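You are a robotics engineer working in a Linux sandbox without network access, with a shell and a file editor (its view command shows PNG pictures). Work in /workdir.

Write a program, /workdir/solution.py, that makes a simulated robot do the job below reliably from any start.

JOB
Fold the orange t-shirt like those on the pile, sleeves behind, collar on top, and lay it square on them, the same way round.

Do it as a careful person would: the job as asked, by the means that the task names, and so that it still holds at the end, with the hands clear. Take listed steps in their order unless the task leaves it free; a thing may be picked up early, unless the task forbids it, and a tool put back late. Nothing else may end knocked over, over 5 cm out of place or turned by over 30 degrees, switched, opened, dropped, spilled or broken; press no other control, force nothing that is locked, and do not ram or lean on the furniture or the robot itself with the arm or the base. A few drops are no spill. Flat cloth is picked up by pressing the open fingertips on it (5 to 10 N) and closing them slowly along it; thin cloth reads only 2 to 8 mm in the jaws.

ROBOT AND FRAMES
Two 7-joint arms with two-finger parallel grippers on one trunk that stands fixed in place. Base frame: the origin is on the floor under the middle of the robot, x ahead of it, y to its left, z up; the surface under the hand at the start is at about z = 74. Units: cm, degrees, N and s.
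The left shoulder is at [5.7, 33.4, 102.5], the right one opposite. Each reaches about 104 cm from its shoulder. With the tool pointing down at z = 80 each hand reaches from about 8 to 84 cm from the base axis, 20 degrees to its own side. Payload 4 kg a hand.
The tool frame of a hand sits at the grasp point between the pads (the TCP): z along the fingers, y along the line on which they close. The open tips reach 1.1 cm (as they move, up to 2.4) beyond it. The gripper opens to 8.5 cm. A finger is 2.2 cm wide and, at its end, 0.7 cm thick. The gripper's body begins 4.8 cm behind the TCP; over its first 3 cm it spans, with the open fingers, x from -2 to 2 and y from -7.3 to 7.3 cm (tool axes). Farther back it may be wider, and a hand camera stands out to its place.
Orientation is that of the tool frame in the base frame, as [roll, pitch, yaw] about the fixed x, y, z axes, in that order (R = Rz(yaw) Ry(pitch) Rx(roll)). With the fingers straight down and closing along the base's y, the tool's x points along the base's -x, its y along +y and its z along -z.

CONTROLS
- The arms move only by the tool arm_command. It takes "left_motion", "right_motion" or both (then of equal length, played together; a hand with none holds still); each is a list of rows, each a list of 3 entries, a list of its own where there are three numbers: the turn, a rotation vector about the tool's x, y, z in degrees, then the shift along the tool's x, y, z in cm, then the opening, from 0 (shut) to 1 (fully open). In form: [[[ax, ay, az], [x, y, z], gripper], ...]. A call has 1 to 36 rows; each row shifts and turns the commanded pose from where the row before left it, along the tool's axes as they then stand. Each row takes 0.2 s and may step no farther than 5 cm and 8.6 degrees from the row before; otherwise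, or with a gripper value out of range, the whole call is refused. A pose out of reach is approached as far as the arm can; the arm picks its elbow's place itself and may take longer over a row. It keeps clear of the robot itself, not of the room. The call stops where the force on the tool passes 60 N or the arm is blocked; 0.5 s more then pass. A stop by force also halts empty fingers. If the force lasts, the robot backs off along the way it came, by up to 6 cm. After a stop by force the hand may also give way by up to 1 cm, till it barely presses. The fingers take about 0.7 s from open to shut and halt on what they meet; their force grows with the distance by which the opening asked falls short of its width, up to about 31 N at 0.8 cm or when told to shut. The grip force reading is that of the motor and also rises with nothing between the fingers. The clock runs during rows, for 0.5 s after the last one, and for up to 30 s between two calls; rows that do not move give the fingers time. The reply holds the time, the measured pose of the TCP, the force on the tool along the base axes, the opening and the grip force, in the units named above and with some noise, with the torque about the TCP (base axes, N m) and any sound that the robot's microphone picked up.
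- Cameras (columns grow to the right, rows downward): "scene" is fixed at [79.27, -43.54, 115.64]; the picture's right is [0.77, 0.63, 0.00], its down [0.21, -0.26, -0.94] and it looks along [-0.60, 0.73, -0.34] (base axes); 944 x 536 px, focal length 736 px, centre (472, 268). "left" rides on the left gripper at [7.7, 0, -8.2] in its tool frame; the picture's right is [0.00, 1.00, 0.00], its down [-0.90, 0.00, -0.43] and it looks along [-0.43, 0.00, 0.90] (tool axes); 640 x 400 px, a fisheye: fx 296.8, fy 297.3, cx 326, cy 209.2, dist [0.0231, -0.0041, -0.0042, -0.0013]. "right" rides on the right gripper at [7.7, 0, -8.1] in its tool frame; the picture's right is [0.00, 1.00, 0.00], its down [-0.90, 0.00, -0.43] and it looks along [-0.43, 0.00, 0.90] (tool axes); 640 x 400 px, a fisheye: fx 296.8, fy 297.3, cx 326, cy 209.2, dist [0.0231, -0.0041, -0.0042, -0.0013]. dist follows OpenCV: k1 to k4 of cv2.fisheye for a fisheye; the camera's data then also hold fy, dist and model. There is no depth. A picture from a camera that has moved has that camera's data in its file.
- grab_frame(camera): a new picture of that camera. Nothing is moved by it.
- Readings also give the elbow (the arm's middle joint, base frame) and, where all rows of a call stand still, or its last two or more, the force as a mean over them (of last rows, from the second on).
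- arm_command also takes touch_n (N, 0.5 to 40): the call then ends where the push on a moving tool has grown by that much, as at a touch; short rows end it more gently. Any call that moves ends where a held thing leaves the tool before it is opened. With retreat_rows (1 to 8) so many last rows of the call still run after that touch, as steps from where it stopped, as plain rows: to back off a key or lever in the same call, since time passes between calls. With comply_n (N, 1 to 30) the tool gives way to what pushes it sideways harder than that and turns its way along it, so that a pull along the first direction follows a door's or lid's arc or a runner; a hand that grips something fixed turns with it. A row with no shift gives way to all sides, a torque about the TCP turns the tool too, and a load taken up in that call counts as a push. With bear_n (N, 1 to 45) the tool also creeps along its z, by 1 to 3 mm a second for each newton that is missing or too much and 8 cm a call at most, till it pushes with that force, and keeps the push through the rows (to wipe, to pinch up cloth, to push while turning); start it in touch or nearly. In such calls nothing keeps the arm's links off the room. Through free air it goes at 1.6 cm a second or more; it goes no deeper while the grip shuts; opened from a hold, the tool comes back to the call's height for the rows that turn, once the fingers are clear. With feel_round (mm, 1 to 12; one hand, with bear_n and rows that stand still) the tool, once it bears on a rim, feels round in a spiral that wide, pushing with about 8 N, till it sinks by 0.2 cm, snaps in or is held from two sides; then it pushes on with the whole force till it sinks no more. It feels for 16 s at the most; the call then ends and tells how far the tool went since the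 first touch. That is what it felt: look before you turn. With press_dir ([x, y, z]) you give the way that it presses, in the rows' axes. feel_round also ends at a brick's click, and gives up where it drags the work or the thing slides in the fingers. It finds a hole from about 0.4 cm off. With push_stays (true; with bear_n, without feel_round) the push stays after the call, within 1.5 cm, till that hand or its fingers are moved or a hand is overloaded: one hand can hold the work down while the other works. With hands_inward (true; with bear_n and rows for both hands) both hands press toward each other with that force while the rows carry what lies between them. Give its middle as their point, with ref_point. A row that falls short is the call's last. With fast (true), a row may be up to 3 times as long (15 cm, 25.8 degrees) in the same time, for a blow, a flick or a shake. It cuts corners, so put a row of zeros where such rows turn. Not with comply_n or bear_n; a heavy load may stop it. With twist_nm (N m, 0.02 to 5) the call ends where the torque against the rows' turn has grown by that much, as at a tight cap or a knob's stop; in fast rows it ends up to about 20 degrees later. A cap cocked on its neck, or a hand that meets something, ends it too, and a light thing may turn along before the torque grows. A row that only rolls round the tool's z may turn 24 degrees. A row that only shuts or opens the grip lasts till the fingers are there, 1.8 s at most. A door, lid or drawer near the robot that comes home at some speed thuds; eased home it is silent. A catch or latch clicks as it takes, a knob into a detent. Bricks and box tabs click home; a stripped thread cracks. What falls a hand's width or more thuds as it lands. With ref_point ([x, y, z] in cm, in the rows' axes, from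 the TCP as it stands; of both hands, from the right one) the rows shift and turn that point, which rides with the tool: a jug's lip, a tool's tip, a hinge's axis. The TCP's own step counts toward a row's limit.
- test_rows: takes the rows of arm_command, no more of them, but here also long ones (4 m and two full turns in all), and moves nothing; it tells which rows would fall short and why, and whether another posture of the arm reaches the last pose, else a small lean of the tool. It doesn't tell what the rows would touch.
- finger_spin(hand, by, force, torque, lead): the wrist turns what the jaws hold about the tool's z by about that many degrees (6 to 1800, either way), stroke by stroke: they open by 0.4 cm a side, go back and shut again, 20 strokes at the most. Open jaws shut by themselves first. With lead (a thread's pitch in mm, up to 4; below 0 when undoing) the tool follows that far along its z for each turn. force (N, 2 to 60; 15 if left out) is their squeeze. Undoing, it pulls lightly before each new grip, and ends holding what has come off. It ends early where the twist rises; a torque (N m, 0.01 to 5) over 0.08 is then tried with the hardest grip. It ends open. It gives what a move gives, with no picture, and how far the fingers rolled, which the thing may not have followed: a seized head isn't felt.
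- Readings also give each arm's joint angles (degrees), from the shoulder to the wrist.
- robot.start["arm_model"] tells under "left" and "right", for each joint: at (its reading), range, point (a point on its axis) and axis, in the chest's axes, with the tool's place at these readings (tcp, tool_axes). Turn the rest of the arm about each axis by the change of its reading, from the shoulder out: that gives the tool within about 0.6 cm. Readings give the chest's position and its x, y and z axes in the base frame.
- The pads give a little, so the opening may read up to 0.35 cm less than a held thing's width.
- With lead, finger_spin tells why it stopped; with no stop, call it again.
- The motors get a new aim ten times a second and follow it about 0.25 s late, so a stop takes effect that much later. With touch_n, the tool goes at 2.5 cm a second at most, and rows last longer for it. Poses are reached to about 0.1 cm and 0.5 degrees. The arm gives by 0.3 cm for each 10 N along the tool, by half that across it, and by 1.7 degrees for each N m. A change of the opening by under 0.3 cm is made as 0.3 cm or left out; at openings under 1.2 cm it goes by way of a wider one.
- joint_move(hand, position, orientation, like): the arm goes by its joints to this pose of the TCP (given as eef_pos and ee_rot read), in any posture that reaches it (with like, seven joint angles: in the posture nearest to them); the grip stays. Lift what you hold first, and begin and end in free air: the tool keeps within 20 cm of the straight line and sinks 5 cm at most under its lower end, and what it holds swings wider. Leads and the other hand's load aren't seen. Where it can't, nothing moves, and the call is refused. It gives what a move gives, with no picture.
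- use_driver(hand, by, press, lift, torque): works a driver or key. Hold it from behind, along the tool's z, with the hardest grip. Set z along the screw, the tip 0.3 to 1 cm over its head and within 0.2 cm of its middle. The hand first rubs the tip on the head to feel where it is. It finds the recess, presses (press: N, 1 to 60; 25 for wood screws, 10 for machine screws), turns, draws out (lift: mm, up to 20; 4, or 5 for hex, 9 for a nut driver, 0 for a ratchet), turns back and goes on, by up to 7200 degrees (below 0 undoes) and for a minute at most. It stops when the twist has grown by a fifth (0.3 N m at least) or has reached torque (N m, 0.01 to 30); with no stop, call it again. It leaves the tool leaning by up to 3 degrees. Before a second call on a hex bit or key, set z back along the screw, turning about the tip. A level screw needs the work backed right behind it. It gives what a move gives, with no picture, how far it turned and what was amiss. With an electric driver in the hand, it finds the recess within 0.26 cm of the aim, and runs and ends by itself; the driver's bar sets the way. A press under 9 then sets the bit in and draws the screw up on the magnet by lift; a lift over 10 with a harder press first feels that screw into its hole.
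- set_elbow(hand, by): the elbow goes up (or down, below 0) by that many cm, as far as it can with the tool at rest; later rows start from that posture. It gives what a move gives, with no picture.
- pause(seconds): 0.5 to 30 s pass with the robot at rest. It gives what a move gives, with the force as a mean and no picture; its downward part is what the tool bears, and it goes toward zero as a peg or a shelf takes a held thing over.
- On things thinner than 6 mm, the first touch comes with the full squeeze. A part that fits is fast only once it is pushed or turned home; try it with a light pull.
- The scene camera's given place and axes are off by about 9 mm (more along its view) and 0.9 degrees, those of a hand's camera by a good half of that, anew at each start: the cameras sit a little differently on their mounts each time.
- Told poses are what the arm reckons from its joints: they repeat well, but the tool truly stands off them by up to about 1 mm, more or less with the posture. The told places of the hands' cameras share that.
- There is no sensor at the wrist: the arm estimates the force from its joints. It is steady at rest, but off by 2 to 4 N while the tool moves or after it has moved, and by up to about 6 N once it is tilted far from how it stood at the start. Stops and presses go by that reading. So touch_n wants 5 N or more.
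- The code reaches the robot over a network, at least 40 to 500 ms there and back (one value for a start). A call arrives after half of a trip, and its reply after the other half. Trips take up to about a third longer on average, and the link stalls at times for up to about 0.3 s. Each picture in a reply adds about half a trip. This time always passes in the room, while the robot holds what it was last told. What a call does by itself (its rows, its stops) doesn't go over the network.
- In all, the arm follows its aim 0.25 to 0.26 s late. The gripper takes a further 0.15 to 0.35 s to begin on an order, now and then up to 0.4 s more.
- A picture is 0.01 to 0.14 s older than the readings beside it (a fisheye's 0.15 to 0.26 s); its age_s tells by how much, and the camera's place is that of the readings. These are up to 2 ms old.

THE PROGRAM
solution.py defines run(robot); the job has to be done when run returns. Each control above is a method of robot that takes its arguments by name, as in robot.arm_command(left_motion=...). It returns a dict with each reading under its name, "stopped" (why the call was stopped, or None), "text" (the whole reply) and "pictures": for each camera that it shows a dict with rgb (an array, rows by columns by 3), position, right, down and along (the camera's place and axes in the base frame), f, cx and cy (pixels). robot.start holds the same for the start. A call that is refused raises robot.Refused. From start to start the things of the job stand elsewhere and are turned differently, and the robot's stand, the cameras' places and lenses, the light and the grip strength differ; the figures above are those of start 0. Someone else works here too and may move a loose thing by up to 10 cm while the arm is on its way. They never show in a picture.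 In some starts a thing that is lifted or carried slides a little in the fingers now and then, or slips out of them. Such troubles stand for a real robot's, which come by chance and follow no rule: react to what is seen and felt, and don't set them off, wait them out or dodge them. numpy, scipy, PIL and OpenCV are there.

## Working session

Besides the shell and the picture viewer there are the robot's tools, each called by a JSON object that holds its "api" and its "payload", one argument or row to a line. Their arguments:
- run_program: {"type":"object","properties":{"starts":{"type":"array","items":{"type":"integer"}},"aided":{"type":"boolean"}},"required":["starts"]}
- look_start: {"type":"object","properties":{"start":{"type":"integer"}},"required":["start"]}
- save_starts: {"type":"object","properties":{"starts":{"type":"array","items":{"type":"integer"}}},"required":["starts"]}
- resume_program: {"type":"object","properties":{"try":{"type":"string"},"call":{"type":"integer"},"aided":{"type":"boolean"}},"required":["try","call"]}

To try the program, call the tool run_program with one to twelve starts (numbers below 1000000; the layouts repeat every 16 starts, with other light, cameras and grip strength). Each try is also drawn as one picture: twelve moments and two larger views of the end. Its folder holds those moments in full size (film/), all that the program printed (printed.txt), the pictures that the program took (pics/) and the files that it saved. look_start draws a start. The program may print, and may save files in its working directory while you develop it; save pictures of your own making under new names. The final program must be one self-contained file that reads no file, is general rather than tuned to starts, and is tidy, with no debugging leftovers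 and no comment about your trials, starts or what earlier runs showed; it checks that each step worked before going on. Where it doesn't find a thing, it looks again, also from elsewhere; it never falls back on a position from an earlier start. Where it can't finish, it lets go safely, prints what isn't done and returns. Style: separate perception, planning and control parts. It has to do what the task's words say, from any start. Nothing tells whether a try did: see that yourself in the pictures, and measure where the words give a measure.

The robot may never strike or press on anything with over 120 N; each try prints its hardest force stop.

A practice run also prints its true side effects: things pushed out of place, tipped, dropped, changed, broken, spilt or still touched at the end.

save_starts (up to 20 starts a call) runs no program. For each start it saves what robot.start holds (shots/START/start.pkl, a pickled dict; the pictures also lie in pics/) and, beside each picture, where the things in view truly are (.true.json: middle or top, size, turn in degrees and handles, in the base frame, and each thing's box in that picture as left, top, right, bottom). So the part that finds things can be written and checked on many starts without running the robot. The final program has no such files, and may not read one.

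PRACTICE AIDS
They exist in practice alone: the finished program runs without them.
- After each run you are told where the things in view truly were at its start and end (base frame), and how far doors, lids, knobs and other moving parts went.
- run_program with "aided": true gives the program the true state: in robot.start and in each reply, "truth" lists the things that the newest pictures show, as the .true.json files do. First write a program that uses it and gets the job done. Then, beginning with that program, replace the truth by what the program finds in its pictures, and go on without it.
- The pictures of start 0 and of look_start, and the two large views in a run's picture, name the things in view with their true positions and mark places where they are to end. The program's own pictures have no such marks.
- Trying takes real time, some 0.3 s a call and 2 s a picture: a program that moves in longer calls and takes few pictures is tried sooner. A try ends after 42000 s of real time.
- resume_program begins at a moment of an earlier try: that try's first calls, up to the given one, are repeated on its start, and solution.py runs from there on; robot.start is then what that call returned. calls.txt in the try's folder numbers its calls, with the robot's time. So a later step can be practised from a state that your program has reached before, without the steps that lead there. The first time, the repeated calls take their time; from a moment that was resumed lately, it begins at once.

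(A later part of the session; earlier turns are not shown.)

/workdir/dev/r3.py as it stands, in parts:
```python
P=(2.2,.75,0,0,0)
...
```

```bash
cd /workdir && cat dev/dbg.py; cat dev/wrap.py; cat dev/r3_base.py; cat dev/logs.sh; cat dev/tops.py; cat dev/stages.py; ls runs | tail -30
```

```text
import re, time, json, pickle
T0=time.time(); FAKE=False
def say(*a):
    with open('log.txt','a') as f: print(*a,file=f)
def extra(r): return [l[:200] for l in r['text'].split('\n') if not re.match(r'(t|(left|right)_[a-z_ ]+|chest [a-z]+):|(left|right) joints allow',l)]
class Spy:
    """logs every call"""
    def __init__(s,r): s.r=r; s.start=r.start; s.Refused=r.Refused; s.truth={}; s.n=0; s.note(r.start)
    def note(s,r):
        for t in r.get('truth',[]) or []:
            if t['name']=='orange t-shirt': s.truth['shirt']=t
            if t['name']=='folded orange t-shirt' and t['centre'][2]>76: s.truth['pile']=t
    def __getattr__(s,n):
        f=getattr(s.r,n)
        def g(**k):
            try: r=f(**k)
            except s.Refused as e: say('REFUSED',n,e); raise
            s.n+=1; s.note(r)
            if n!='grab_frame' and 'left_eef_pos' in r:
                with open('moves.txt','a') as o: print(s.n,n,r['t'],*[f"{h[0]}:{r[h+'_eef_pos']} F{r[h+'_force']} w{r[h+'_width']} q{[round(v) for v in r[h+'_joint angles']]}" for h in HANDS],file=o)
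                if extra(r) or r['stopped']: say('NOTE',s.n,n,r['t'],r['stopped'],extra(r))
            return r
        return g
    def tr(s,tag):
        if FAKE or 'shirt' not in s.truth: return
        t=s.truth['shirt']; say(tag,'call',s.n,'TRUTH',t['own_corners'],'neck',t['neck'],'top',t['top_z'],'real',round(time.time()-T0))
def variant(robot,table):
    key=str([float(v) for c in ('scene','left') for v in robot.start['pictures'][c]['position']])
    return table.get(key,0)
def _px(p): return ((np.array([MAP_X,MAP_Y])-np.asarray(p)[...,:2])/CELL)[...,::-1]
def _save(tag,photos,z,c,hx,hy,k=1,lines=()):
    im=(TopView(photos,z).rgb*.85).clip(0,255).astype(np.uint8); o=_px(np.array(c)+[hx,hy]).round()
    M=np.array([[k,0,-k*o[0]],[0,k,-k*o[1]]],float); im=cv2.warpAffine(im,M,(int(2*hy/CELL*k),int(2*hx/CELL*k)),flags=cv2.INTER_CUBIC)
    for L in lines: cv2.polylines(im,[((_px(L)-o)*k).round().astype(np.int32)],True,(0,255,0),1)
    cv2.imwrite(f'top_{tag}.png',im[...,::-1])
def r1(*v): return np.round(np.hstack(v),1).tolist()
class Job2(Job):
    n=0
    def look(self,finder,centre,photos=()):
        keep=[]
        def f(ph,*a): keep[:]=ph; return finder(ph,*a)
        try: s=Job.look(self,f,centre,photos)
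        finally:
            tag='habcefgijk'[self.n]; self.n+=1; _save(tag,keep,74.8,centre,27,32)
        if isinstance(s,Heap): say(tag,'heap',r1(s.hem.origin,s.hem.angle,s.sleeve),self.table,'pile',r1(self.pile.frame.origin,self.pile.frame.angle,self.pile.width,self.pile.length,self.pile_top))
        if isinstance(s,Flat): say(tag,'flat',r1(s.frame.origin,s.frame.angle),'len,rough',r1(s.length,s.roughness),'sides',r1(s.sides(4),s.sides(40)),'hem',r1(s.hem.angle-s.frame.angle-90),'area',round(s.shape.area))
        if isinstance(s,Parcel): say(tag,'parcel',r1(s.box.frame.origin,s.box.frame.angle,s.box.width,s.box.length),'area',round(s.shape.area))
        self.body.robot.tr(tag); return s
_pinch=Body.pinch
def pinch2(self,g): _pinch(self,g); say('pinch call',self.robot.n,[(self.width(h),self.reading[h+'_force'][2]) for h in HANDS],self.flip)
Body.pinch=pinch2
_let=Body.let_go
def let2(self,*a):
    say('let go call',self.robot.n,[self.width(h) for h in HANDS]); _let(self,*a)
Body.let_go=let2
_moved=has_moved
def has_moved(*a):
    m=_moved(*a)
    if m: say('MOVED')
    return m
def finish(job):
    R=job.body.robot; _save('d',job.last,79.5,job.pile.frame.origin,16,16,2.5,[job.pile.corners]); R.grab_frame(camera='scene'); R.tr('end')
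    if 'shirt' in R.truth:
        p=R.truth['pile']; t=R.truth['shirt']; f=Frame(np.array(p['centre'][:2]),p['yaw']+90)
        say('RESULT pile err',r1(f.local(job.pile.frame.origin),wrapped(job.pile.frame.angle-f.angle)),'centre',r1(f.local(t['centre'][:2])),'neck',r1(f.local(t['neck'][:2])),'corners',[r1(f.local(c[:2])) for c in t['corners']],'own',[r1(f.local(c[:2]),c[2]) for c in t['own_corners']],'top',t['top_z'],'t',job.body.reading['t'])
def run(robot):
    try:
        setup(variant(robot,VARIANTS)); job=Job2(Spy(robot)); job.do(); finish(job)
    except Exception:
        import traceback; say(traceback.format_exc())
def setup(V): pass
def run(robot):
  try:
    global STACK,DRAPE
    inset,opening,shift,dz,spread=P
    STACK=(inset,opening,2.6); DRAPE=lambda L:[(L-2,L+1.5),(L+2.5,L+1),(L+1,L-1.5),(L-3,L-3.5),(L-9,14.5),(7,9),(3.5,4.5)]
    R=Spy(robot); job=Job2(R); b=job.body
    c=job.planner.stack(Parcel(None,Box(Frame(np.array([42.9,-4.2]),-85.9),19.9,22.3)),Box(Frame(np.array([68.1,-21.1]),16.9),18,21.9),77.6)
    for h in HANDS: b.pose[h]=Pose.from_reading(robot.start,h,c.grips[h].yaw,1)
    g={h:p.shifted(up=dz) for h,p in c.grips.items()}
    b.go([{h:p.shifted(up=4) for h,p in g.items()}]*3)
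    if shift: b.go([g,g]+[{h:p.shifted([0,-shift*k/4],grip=opening*(1-k/4)) for h,p in g.items()} for k in (1,2,3,4,4,4,4)],2)
    else: b.go([g,g,{h:p.shifted(grip=0) for h,p in g.items()}],2)
    say(P,[(b.width(h),b.reading[h+'_force'][2]) for h in HANDS])
    way=[{h:w[h].shifted(spread*s*unit(w['left'].xy-w['right'].xy)*(0<i<11)) for h,s in SIGN.items()} for i,w in enumerate(c.way)]
    for i,j in ((0,4),(4,12)):
        b.move(way[i:j]+[way[j-1]],c.stride); R.grab_frame(camera='scene'); t=R.truth['shirt']
        m=(b.pose['left'].tip+b.pose['right'].tip)/2; f=Frame(m[:2],b.pose['left'].yaw-90)
        say(i,[r1(f.local(p[:2]),p[2]-m[2]) for p in t['own_corners']+[t['neck']]])
    b.let_go(c.away,c.free)
  except Exception:
    import traceback; say(traceback.format_exc())
for d in $(ls -d /workdir/runs/$1_* | sort -t t -k3 -n); do echo "== ${d##*/} $(grep -E '^V' $d/log.txt)"; grep -E "${2:-RESULT|Trouble|Error|NOTE|MOVED|REFUSED}" $d/log.txt | grep -v TRUTH | grep -v '^  ' | cut -c1-${3:-300}; done
import sys; sys.path.insert(0,'/workdir/dev')
from view import *
import re,os
run,tag=sys.argv[1],sys.argv[2]; n=int(sys.argv[3]) if len(sys.argv)>3 else 4; w=int(sys.argv[4]) if len(sys.argv)>4 else 440
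ds=sorted(glob.glob(f'/workdir/runs/{run}_*'),key=lambda d:int(re.search(r'start(\d+)',d).group(1)))
ims=[]
for i,d in enumerate(ds):
    for t in tag.split(','):
        f=glob.glob(d+f'/**/top_{t}.png',recursive=True)
        im=cv2.imread(f[0]) if f else np.zeros((100,100,3),np.uint8)
        im=cv2.resize(im,(w,int(w*im.shape[0]/im.shape[1])),interpolation=cv2.INTER_AREA); cv2.putText(im,f"{i}:s{re.search(r'start(.*)',d).group(1)} {t}",(25,18),0,.6,(0,0,255),2); ims.append(im)
cv2.imwrite('/tmp/a.png',tile(ims,n))
"""stages.py run : true corners in the shirt's own frame at each stage"""
import sys,glob,re,ast,numpy as np
ds=sorted(glob.glob(f'/workdir/runs/{sys.argv[1]}_*'),key=lambda d:int(re.search(r'start(\d+)',d).group(1)))
for d in ds:
    out=[]; fr=None
    for l in open(d+'/log.txt'):
        m=re.match(r'(\w) (flat|parcel) (\[.*?\])',l)
        if m: fr=ast.literal_eval(m.group(3)); kind=m.group(2)
        m=re.match(r'(\w) call \d+ TRUTH (\[.*\]\]) neck (\[.*?\]) top ([\d.]+)',l)
        if m and fr:
            P=np.array(ast.literal_eval(m.group(2)))[:,:2]-np.array(ast.literal_eval(m.group(3)))[:2]; a=np.radians(fr[2]); R=np.array([[np.sin(a),-np.cos(a)],[np.cos(a),np.sin(a)]])
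            out.append(f"{m.group(1)} "+' '.join(f'({x:.0f},{y:.0f})' for x,y in P@R.T)+' z'+m.group(4))
    print(d.split('start')[1],' | '.join(out))
014_start0
014_start1
014_start10
014_start11
014_start2
014_start3
014_start4
014_start5
014_start6
014_start7
014_start8
014_start9
015_start0
015_start1
015_start10
015_start11
015_start2
015_start3
015_start4
015_start5
015_start6
015_start7
015_start8
015_start9
016_start6
017_start6
018_start6
019_start6
020_start6
021_start6
```

```bash
cd /workdir && ls runs/021_start6 runs/021_start6/film; cat runs/021_start6/log.txt; python3 dev/tops.py 015 d 4 400; cat dev/ends.py dev/view.py; cat runs/015_start6/log.txt | cut -c1-400
```

```text
runs/021_start6:
calls.txt
film
film.png
log.txt
moves.txt
pics
printed.txt
solution.py

runs/021_start6/film:
00_169s.png
01_169s.png
02_179s.png
03_179s.png
04_179s.png
05_180s.png
06_180s.png
07_187s.png
08_187s.png
09_187s.png
10_190s.png
11_190s.png
(2.2, 0.75, 0, 0, 0) [(0.79, 9.4), (0.76, 9.5)]
0 [[-5.4, -2.2, -15.2], [4.7, -2.2, -16.6], [-3.8, 0.4, -10.0], [4.8, -1.1, -8.6], [0.0, -0.3, -18.9]]
4 [[-6.0, 11.2, -0.4], [5.0, 13.4, -1.0], [-1.0, 10.5, 0.0], [4.0, 7.0, -0.6], [-0.7, 17.3, -1.3]]
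let go call 6 [0.72, 0.72]
"""ends.py run [k] : crops of the last scene picture round the shirt"""
import sys; sys.path.insert(0,'/workdir/dev')
from view import *
import re,os,json
run=sys.argv[1]; k=float(sys.argv[2]) if len(sys.argv)>2 else 1.5
ds=sorted(glob.glob(f'/workdir/runs/{run}_*'),key=lambda d:int(re.search(r'start(\d+)',d).group(1)))
ims=[]
for d in ds:
    fs=sorted(glob.glob(d+'/pics/*_scene.png'))
    f=fs[-1] if len(fs)>1 else sorted(glob.glob(d+'/film/*.png'))[-1]
    im=cv2.imread(f); b,g,r=cv2.split(im.astype(np.float32)+1)
    m=np.uint8(((r-b)/(r+b)>0.3)&(r>1.25*g)); m[:int(im.shape[0]*.4)]=0
    m=cv2.morphologyEx(m,cv2.MORPH_OPEN,np.ones((9,9)))
    n,l,st,c=cv2.connectedComponentsWithStats(m); i=1+np.argmax(st[1:,4]) if n>1 else 0
    cx,cy=c[i]; M=np.array([[k,0,240-k*cx],[0,k,150-k*cy]]); o=cv2.warpAffine(im,M,(480,300),flags=cv2.INTER_CUBIC)
    cv2.putText(o,d.split('start')[1],(25,18),0,.6,(0,0,255),2); ims.append(o)
cv2.imwrite('/tmp/a.png',tile(ims,4))
import sys,json,cv2,numpy as np,glob
sys.path.insert(0,'/workdir/dev')
from lib import *
def load(f):
    p=json.load(open(f[:-4]+'.json')); p['rgb']=cv2.imread(f)[...,::-1].copy(); return p
def grid(im,x,y,res,st=10):
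    im=im.copy()
    for X in range(int(np.ceil(x[0]/st))*st,int(x[1])+1,st):
        r=int((x[1]-X)*res); cv2.putText(im,str(X),(2,r-2),0,.45,(0,0,0),1)
        for Y in range(int(np.ceil(y[0]/st))*st,int(y[1])+1,st):
            c=int((y[1]-Y)*res); cv2.drawMarker(im,(c,r),(0,0,0),0,6)
    for Y in range(int(np.ceil(y[0]/st))*st,int(y[1])+1,st):
        c=int((y[1]-Y)*res); cv2.putText(im,str(Y),(c+2,12),0,.45,(0,0,0),1)
    return im
def save(f,rgb): cv2.imwrite(f,np.ascontiguousarray(rgb[...,::-1]))
def tile(ims,n):
    h=max(i.shape[0] for i in ims); w=max(i.shape[1] for i in ims)
    ims=[np.pad(i,((0,h-i.shape[0]),(0,w-i.shape[1]),(0,0))) for i in ims]
    while len(ims)%n: ims.append(np.zeros_like(ims[0]))
    return np.vstack([np.hstack(ims[i:i+n]) for i in range(0,len(ims),n)])
V 6 (-0.4, 9) (0.9, 0.45, 1.3, 0, 4.5) (1.2, 0.5, 2.6)
h heap [46.4, -2.1, 74.0, 43.8, -34.7] Table(near=np.float64(18.0), right=np.float64(-38.83333333333333)) pile [68.0, -20.9, 16.1, 18.0, 21.8, 77.7]
h call 14 TRUTH [[38.5, -10.8, 74.8], [45.6, -2.5, 75.5], [45.4, -34.4, 74.1], [45.3, -5.2, 74.8]] neck [47.8, -8.7, 74.2] top 77.5 real 26
pinch call 22 [(0.25, 1.2), (0.22, 6.6)] {'left': 0, 'right': 0}
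let go call 24 [0.25, 0.22]
a flat [44.2, -15.1, 90.2] len,rough [42.5, 0.6] sides [-15.3, 9.5, -16.2, 9.5] hem [4.4] area 1156
a call 29 TRUTH [[27.5, 25.8, 74.2], [47.6, 27.1, 75.8], [39.7, -6.7, 75.2], [20.0, -6.2, 74.1]] neck [44.2, -15.2, 74.2] top 76.5 real 291
pinch call 37 [(0.22, 5.8), (0.22, 3.7)] {'left': 0, 'right': 180}
let go call 38 [0.22, 0.22]
b flat [42.7, -14.9, 89.7] len,rough [42.4, 0.3] sides [-9.4, 9.4, -9.6, 9.4] hem [4.7] area 809
b call 43 TRUTH [[40.0, 25.7, 74.9], [46.3, 27.1, 75.8], [38.1, -6.6, 74.9], [46.8, -5.6, 75.7]] neck [42.7, -15.1, 74.2] top 77.5 real 453
pinch call 51 [(0.29, 2.2), (0.29, 7.8)] {'left': 0, 'right': 0}
let go call 52 [0.29, 0.29]
c parcel [42.9, -4.2, -85.9, 19.9, 22.3] area 417
c call 61 TRUTH [[39.4, -13.0, 74.6], [46.5, -13.5, 74.4], [39.0, -5.9, 74.8], [47.7, -4.3, 75.2]] neck [44.2, -13.9, 74.2] top 78.1 real 626
pinch call 69 [(0.43, 10.4), (0.68, 9.6)] {'left': 0, 'right': 0}
let go call 71 [0.36, 0.61]
end call 77 TRUTH [[70.8, -10.6, 78.9], [75.1, -27.0, 79.3], [71.7, -18.7, 79.8], [71.4, -21.8, 78.8]] neck [78.9, -19.7, 78.3] top 81.8 real 986
RESULT pile err [-0.2, -0.1, 0.9] centre [0.3, -1.5] neck [1.7, 10.7] corners [[-8.9, -10.8], [9.0, -10.7], [10.1, 9.0], [-7.6, 10.7]] own [[-9.3, 5.5, 78.9], [7.7, 5.1, 79.3], [-1.2, 4.1, 79.8], [1.7, 3.0, 78.8]] top 81.8 t 192.5
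```

View /tmp/a.png

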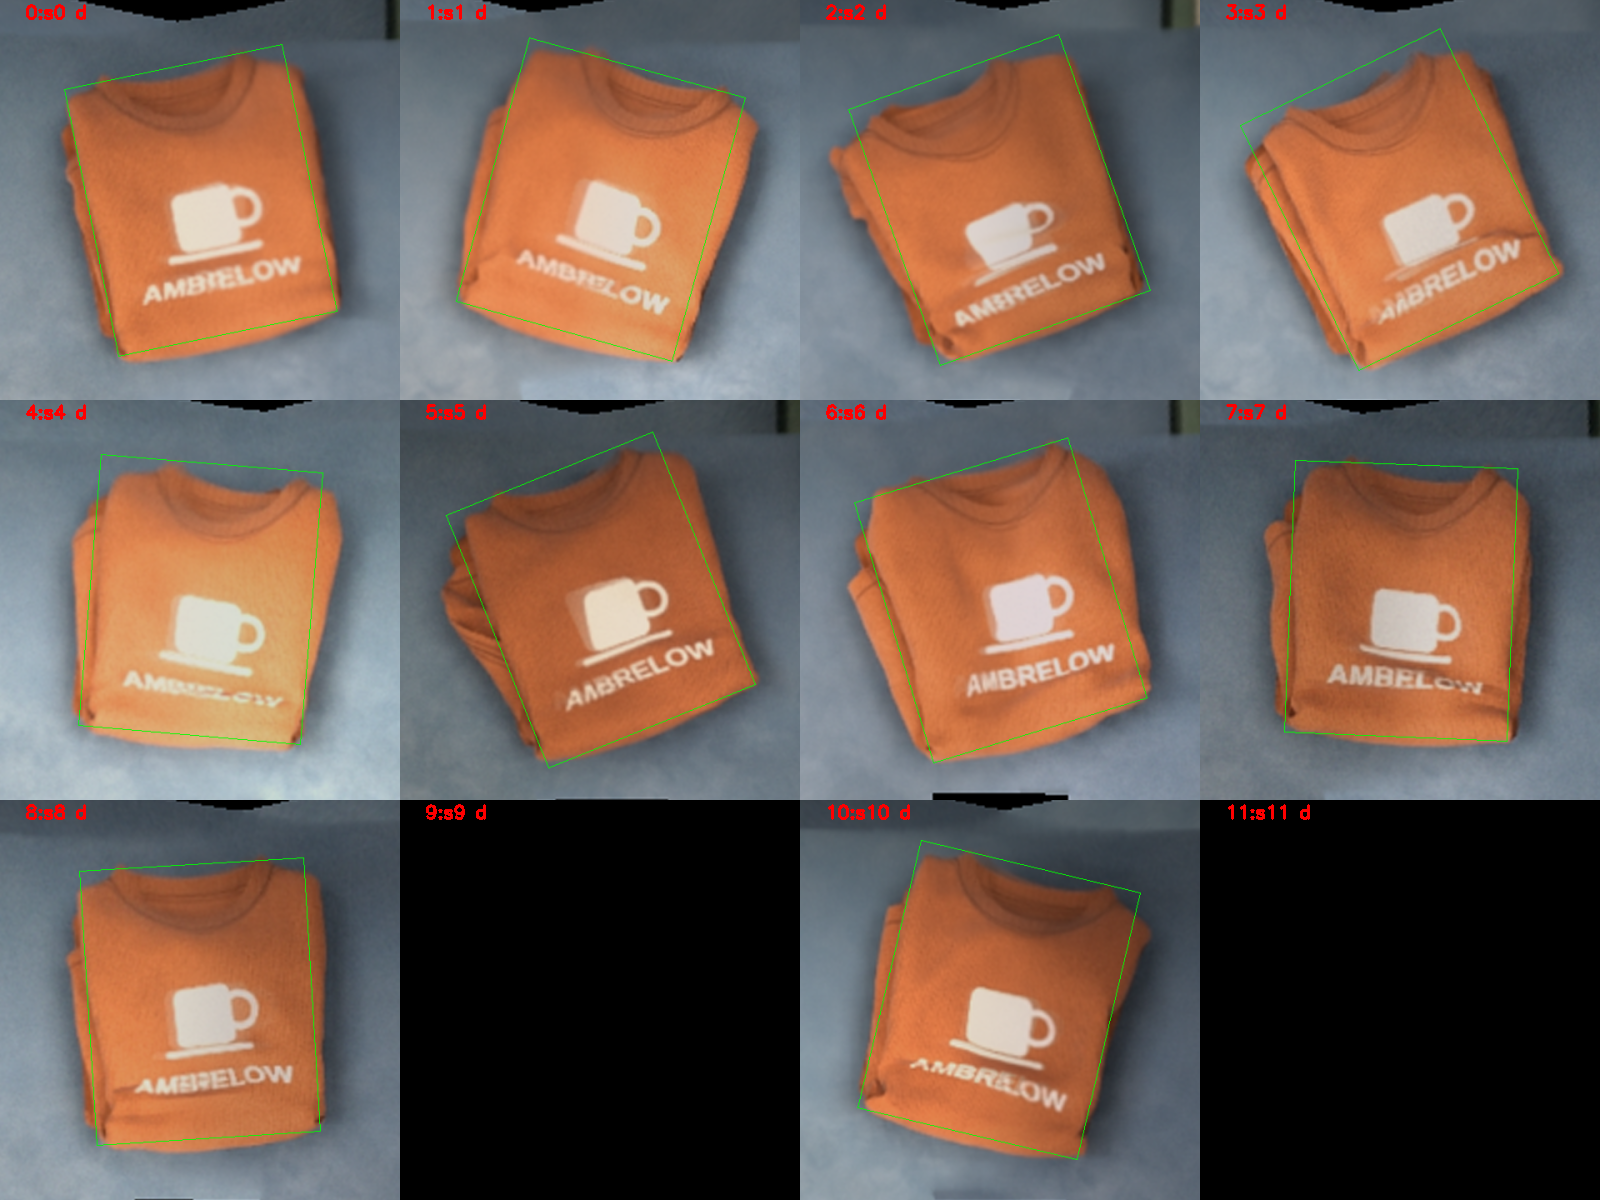

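```bash
cd /workdir && cat > dev/twist.py <<'E'
import sys,glob,re,ast,numpy as np
for run in sys.argv[1:]:
  for d in sorted(glob.glob(f'/workdir/runs/{run}_*'),key=lambda d:int(re.search(r'start(\d+)',d).group(1))):
    t=open(d+'/log.txt').read()
    F=re.findall(r'\w flat (\[.*?\]) len,rough (\[.*?\]) sides (\[.*?\]) hem \[(.*?)\]',t); P=re.findall(r'\w parcel (\[.*?\])',t); R=re.search(r'RESULT.*centre (\[.*?\]) neck (\[.*?\]) corners (\[.*?\]\]) own (\[.*\]\]) top ([\d.]+)',t)
    if not(P and R): continue
    e=ast.literal_eval; C=np.array(e(R.group(3))); O=np.array(e(R.group(4)))
    print(d.split('/')[-1],'hem',F[0][3],F[-1][3],'sides',F[-1][2],'dAng',round(e(P[-1])[2]+180-e(F[-1][0])[2],1),'WL',e(P[-1])[3:],'neck',R.group(2),'hemc',O[:2,:2].tolist(),'top',R.group(5))
E
python3 dev/twist.py 014 015
```

```text
014_start0 hem 2.2 0.6 sides [-9.7, 8.6, -8.4, 8.6] dAng 4.7 WL [18.7, 22.0] neck [-1.3, 10.4] hemc [[-4.7, 7.1], [6.2, 7.5]] top 82.9
014_start1 hem 2.6 0.3 sides [-9.7, 8.3, -8.8, 8.3] dAng 1.4 WL [18.7, 20.4] neck [-0.2, 9.1] hemc [[-2.5, 8.1], [6.3, 7.9]] top 83.1
014_start2 hem 0.9 -0.2 sides [-9.3, 9.1, -8.6, 9.1] dAng 3.5 WL [20.0, 21.2] neck [-0.8, 7.8] hemc [[-7.5, 8.4], [5.0, 7.2]] top 82.7
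014_start3 hem 1.0 0.5 sides [-8.7, 10.4, -8.1, 10.4] dAng 2.2 WL [19.7, 21.5] neck [-0.8, 9.4] hemc [[-5.8, 7.4], [4.8, 7.7]] top 81.3
014_start5 hem 1.2 -1.5 sides [-10.6, 9.7, -7.2, 9.7] dAng 2.8 WL [19.9, 20.3] neck [-0.6, 9.9] hemc [[-5.7, 8.0], [5.8, 7.8]] top 82.1
014_start8 hem 1.1 -0.9 sides [-9.7, 9.1, -8.5, 9.1] dAng 6.3 WL [19.2, 20.0] neck [-1.3, 9.2] hemc [[-4.8, 6.3], [4.9, 6.9]] top 83.3
014_start10 hem 1.3 1.1 sides [-9.4, 9.2, -8.8, 9.2] dAng 4.3 WL [19.8, 22.3] neck [-0.1, 10.2] hemc [[-9.4, 6.3], [5.6, 5.0]] top 81.8
015_start0 hem 3.4 4.7 sides [-8.3, 9.6, -9.3, 9.6] dAng 3.7 WL [18.9, 22.0] neck [-0.1, 10.3] hemc [[-6.1, 6.5], [6.0, 5.5]] top 81.7
015_start1 hem 4.8 5.5 sides [-9.3, 9.1, -9.2, 9.1] dAng 4.2 WL [19.8, 21.6] neck [1.2, 10.6] hemc [[-7.4, 5.8], [6.0, 7.1]] top 81.5
015_start2 hem 19.8 19.4 sides [-8.6, 9.0, -8.8, 9.0] dAng 3.6 WL [18.5, 20.9] neck [-1.7, 8.7] hemc [[-11.1, 7.3], [4.5, 9.0]] top 81.5
015_start3 hem 3.3 4.0 sides [-8.6, 9.1, -8.5, 9.1] dAng 0.2 WL [18.7, 21.3] neck [0.9, 9.4] hemc [[-6.6, 8.8], [8.1, 9.0]] top 81.4
015_start4 hem 6.0 7.8 sides [-9.1, 8.6, -9.3, 8.6] dAng 3.2 WL [18.0, 21.6] neck [1.9, 9.7] hemc [[-6.0, 6.6], [5.5, 8.1]] top 81.7
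015_start5 hem 24.1 29.6 sides [-9.3, 9.2, -7.6, 9.2] dAng 2.8 WL [19.0, 21.7] neck [1.0, 9.7] hemc [[-9.4, 5.6], [7.0, 7.3]] top 82.1
015_start6 hem 4.4 4.7 sides [-9.4, 9.4, -9.6, 9.4] dAng 4.4 WL [19.9, 22.3] neck [1.7, 10.7] hemc [[-9.3, 5.5], [7.7, 5.1]] top 81.8
015_start7 hem 8.0 6.1 sides [-8.9, 8.8, -9.7, 8.8] dAng -1.2 WL [19.5, 22.2] neck [1.0, 10.2] hemc [[-8.2, 5.9], [6.7, 6.0]] top 81.6
015_start8 hem 6.3 8.8 sides [-8.8, 8.6, -10.2, 8.6] dAng 5.4 WL [18.4, 22.5] neck [-0.3, 10.4] hemc [[-6.1, 5.6], [7.3, 4.7]] top 81.9
015_start10 hem 4.7 4.7 sides [-8.7, 9.2, -9.1, 9.2] dAng 2.2 WL [18.9, 22.0] neck [0.2, 10.2] hemc [[-5.9, 6.3], [4.4, 5.6]] top 82.4
```

```bash
cd /workdir && python3 dev/tops.py 015 a,b,c 6 300
```

```text
(no output)
```

View /tmp/a.png

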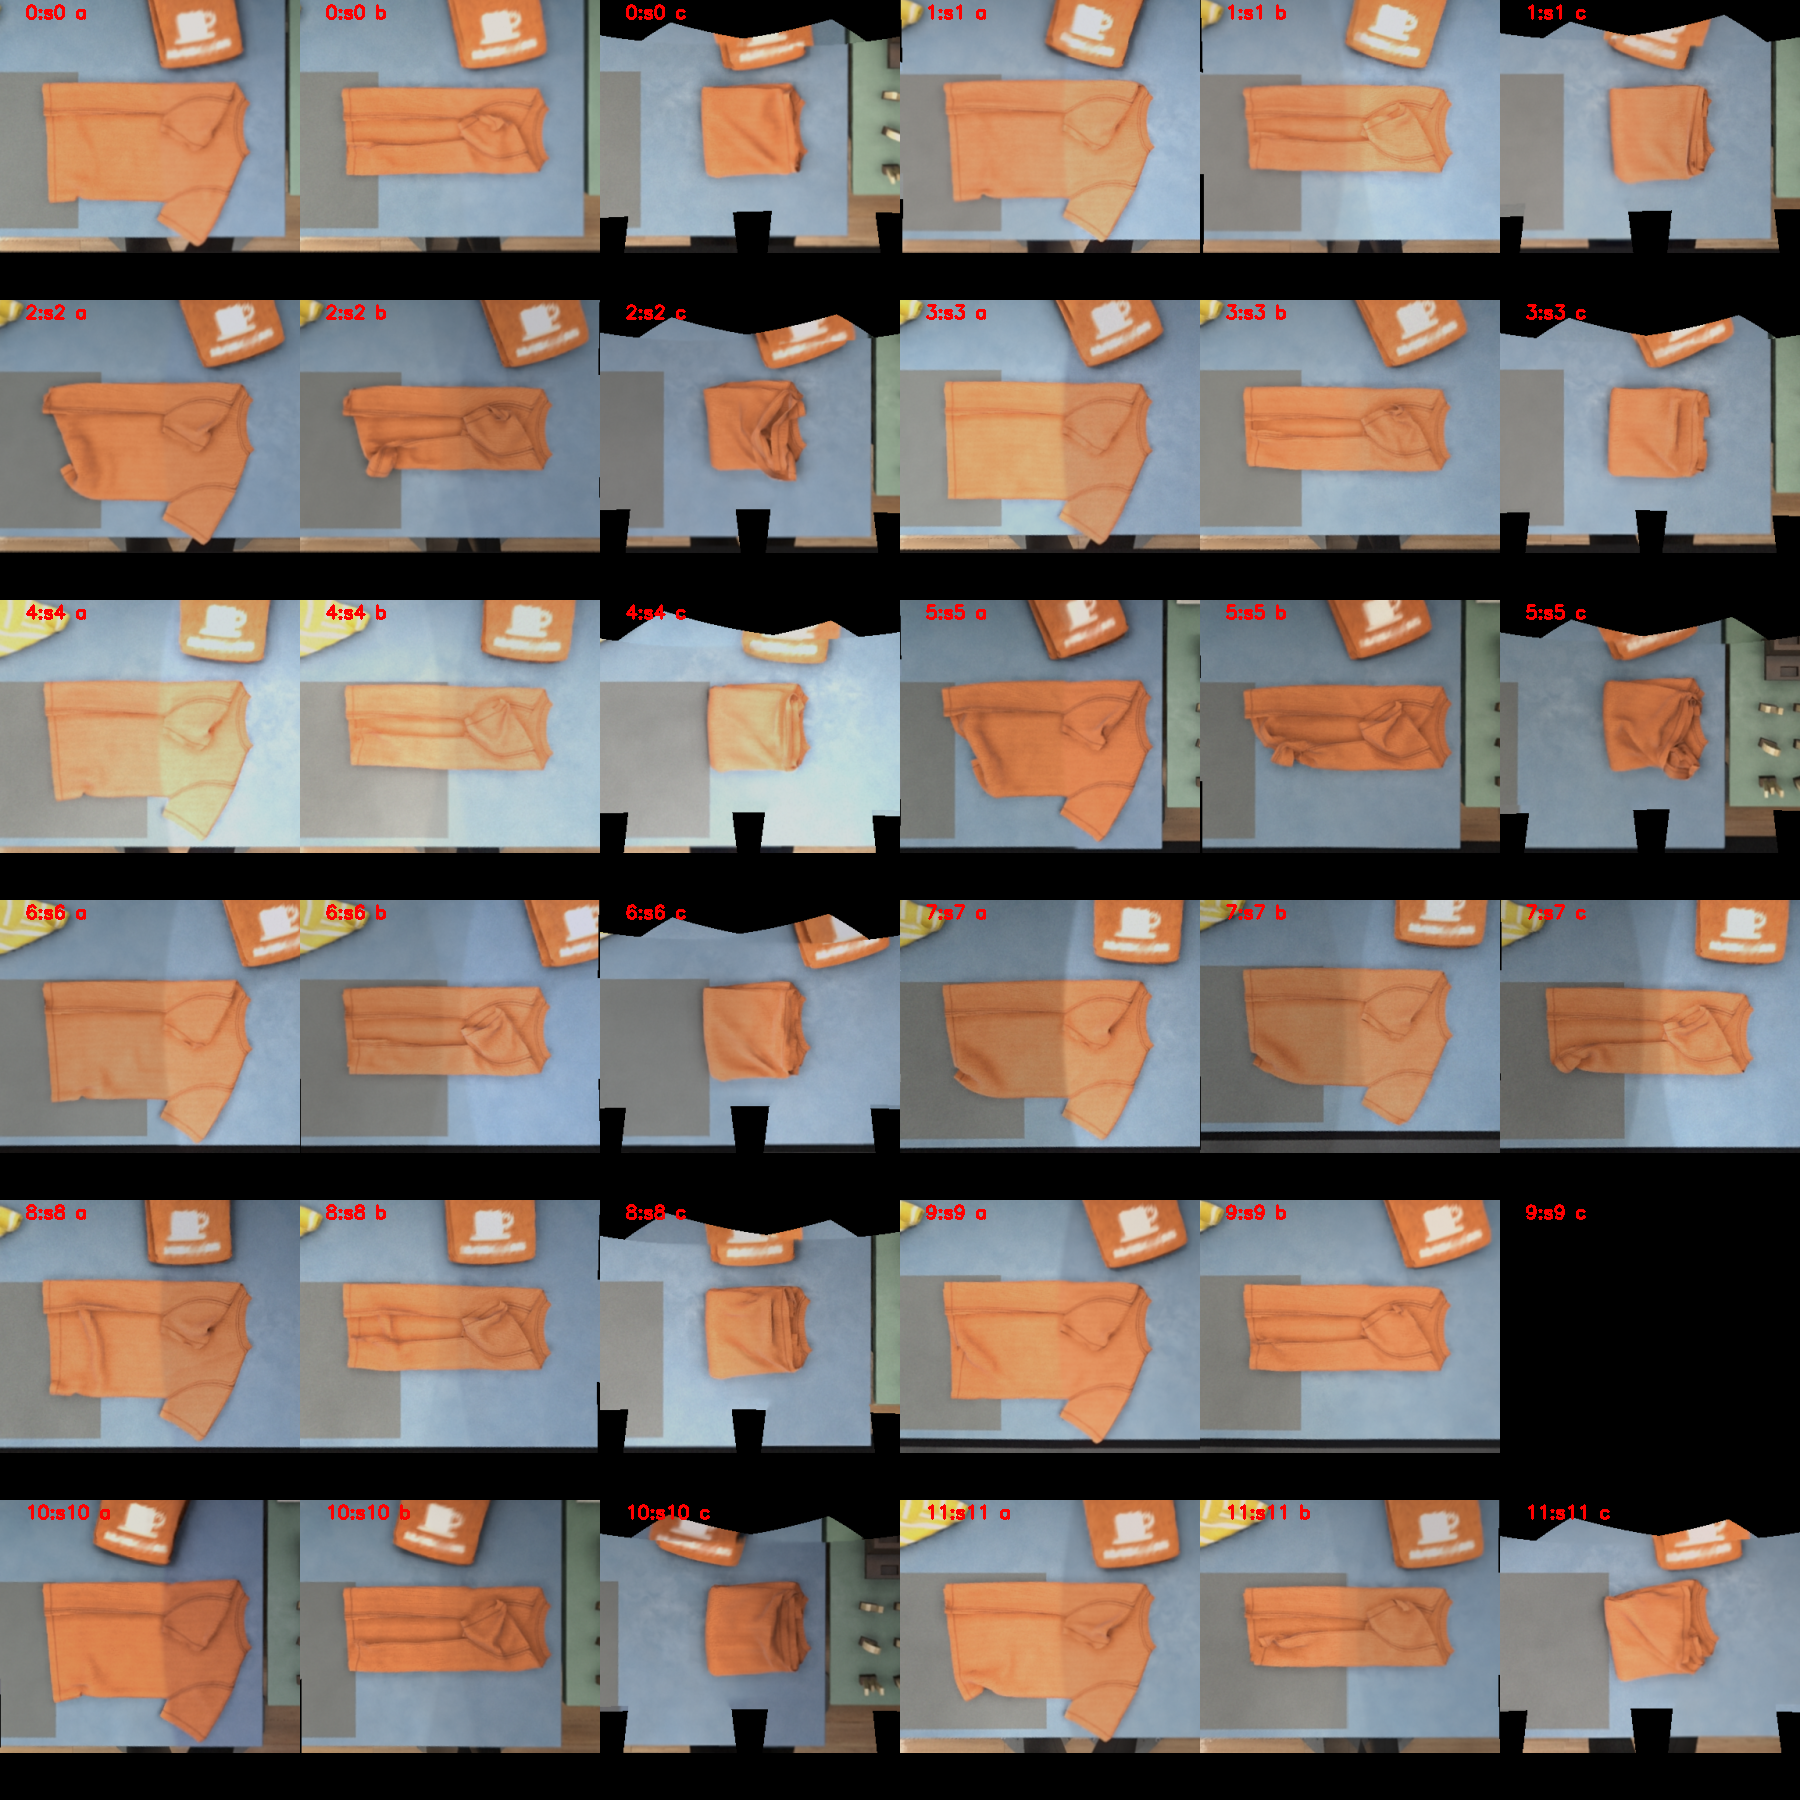

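```bash
cd /workdir && python3 - <<'E'
import cv2,glob,numpy as np
ims=[]
for r in ('016','019','020','021'):
    f=sorted(glob.glob(f'runs/{r}_start6/film/*.png'))[-1]; im=cv2.imread(f)
    b,g,rr=cv2.split(im.astype(np.float32)+1)
    m=np.uint8(((rr-b)/(rr+b)>0.3)&(rr>1.25*g)); m[:int(im.shape[0]*.4)]=0
    m=cv2.morphologyEx(m,cv2.MORPH_OPEN,np.ones((9,9)))
    n,l,st,c=cv2.connectedComponentsWithStats(m); i=1+np.argmax(st[1:,4]); cx,cy=c[i]; k=1.8
    o=cv2.warpAffine(im,np.array([[k,0,300-k*cx],[0,k,180-k*cy]]),(600,360),flags=cv2.INTER_CUBIC); cv2.putText(o,r,(20,20),0,.7,(0,0,255),2); ims.append(o)
    print(r,open(f'runs/{r}_start6/log.txt').readline())
cv2.imwrite('/tmp/a.png',np.vstack([np.hstack(ims[:2]),np.hstack(ims[2:])]))
E
grep -E "NOTE|pinch|Trouble" runs/015_start9/log.txt runs/015_start11/log.txt | cut -c1-500; tail -3 runs/015_start9/moves.txt | cut -c1-260
```

```text
016 0 [[-4.8, -16.7, -2.1], [3.5, -17.6, -2.6], [-4.1, -10.2, -2.3], [4.8, -8.9, -1.9], [0.7, -18.6, -2.8]]

019 (0.3, 0.4, 0, 0, 0) [(0.25, 10.0), (0.22, 10.3)]

020 (0.2, 0.55, 2.0, 0, 0) [(0.4, 11.7), (0.72, 8.7)]

021 (2.2, 0.75, 0, 0, 0) [(0.79, 9.4), (0.76, 9.5)]

runs/015_start9/log.txt:pinch call 22 [(0.25, 0.0), (0.22, 5.1)] {'left': 0, 'right': 0}
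runs/015_start9/log.txt:pinch call 37 [(0.25, 7.1), (0.32, 3.7)] {'left': 0, 'right': 180}
runs/015_start9/log.txt:NOTE 51 arm_command 127.0 stopped in row 4 (right hand): the held thing left the tool; the commanded pose is now the measured one ['stopped in row 4 (right hand): the held thing left the tool; the commanded pose is now the measured one']
runs/015_start9/log.txt:    body.pinch({hand: pose.shifted(up=-0.1 * attempt) for hand, pose in carry.grips.items()})
runs/015_start9/log.txt:  File "solution.py", line 1053, in pinch2
runs/015_start9/log.txt:    def pinch2(self,g): _pinch(self,g); say('pinch call',self.robot.n,[(self.width(h),self.reading[h+'_force'][2]) for h in HANDS],self.flip)
runs/015_start9/log.txt:  File "solution.py", line 902, in pinch
runs/015_start9/log.txt:    raise Trouble(self.reading["stopped"] or "the hands fell short of their way")
runs/015_start9/log.txt:<run_path>.Trouble: stopped in row 4 (right hand): the held thing left the tool; the commanded pose is now the measured one
runs/015_start11/log.txt:pinch call 22 [(0.22, 1.9), (0.22, 3.1)] {'left': 0, 'right': 0}
runs/015_start11/log.txt:pinch call 37 [(0.33, 6.1), (0.44, 4.6)] {'left': 0, 'right': 180}
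runs/015_start11/log.txt:pinch call 51 [(0.33, 5.7), (0.15, 5.1)] {'left': 0, 'right': 0}
runs/015_start11/log.txt:pinch call 69 [(0.67, 6.8), (0.7, 6.3)] {'left': 0, 'right': 0}
runs/015_start11/log.txt:NOTE 70 arm_command 144.7 None ['left hand out of reach, approached as far as the arm can: row 7 (row 7: the arm would meet the other arm; short by 1.6 cm and 0.0 degrees)']
runs/015_start11/log.txt:    raise Trouble(self.reading["stopped"] or "the hands fell short of their way")
runs/015_start11/log.txt:<run_path>.Trouble: the hands fell short of their way
47 arm_command 121.1 l:[32.37, 25.28, 89.54] F[-0.3, -1.0, 0.3] w8.53 q[9, 6, -9, 133, 4, 36, -50] r:[52.54, 26.17, 89.46] F[1.4, -0.1, 0.1] w8.53 q[43, 62, -11, 36, -3, 70, -78]
50 arm_command 124.0 l:[34.46, 25.48, 80.52] F[0.5, -0.4, -1.2] w4.32 q[13, 24, -4, 138, 11, 14, -56] r:[50.47, 26.33, 80.5] F[0.6, -1.2, -0.6] w4.28 q[47, 70, -9, 33, -2, 70, -80]
51 arm_command 127.0 l:[34.6, 25.34, 76.89] F[1.0, 0.2, 1.9] w0.32 q[16, 31, 0, 140, 12, 4, -57] r:[50.52, 26.38, 76.94] F[-0.3, 1.7, 1.2] w0.29 q[47, 72, -8, 34, -2, 66, -80]
```

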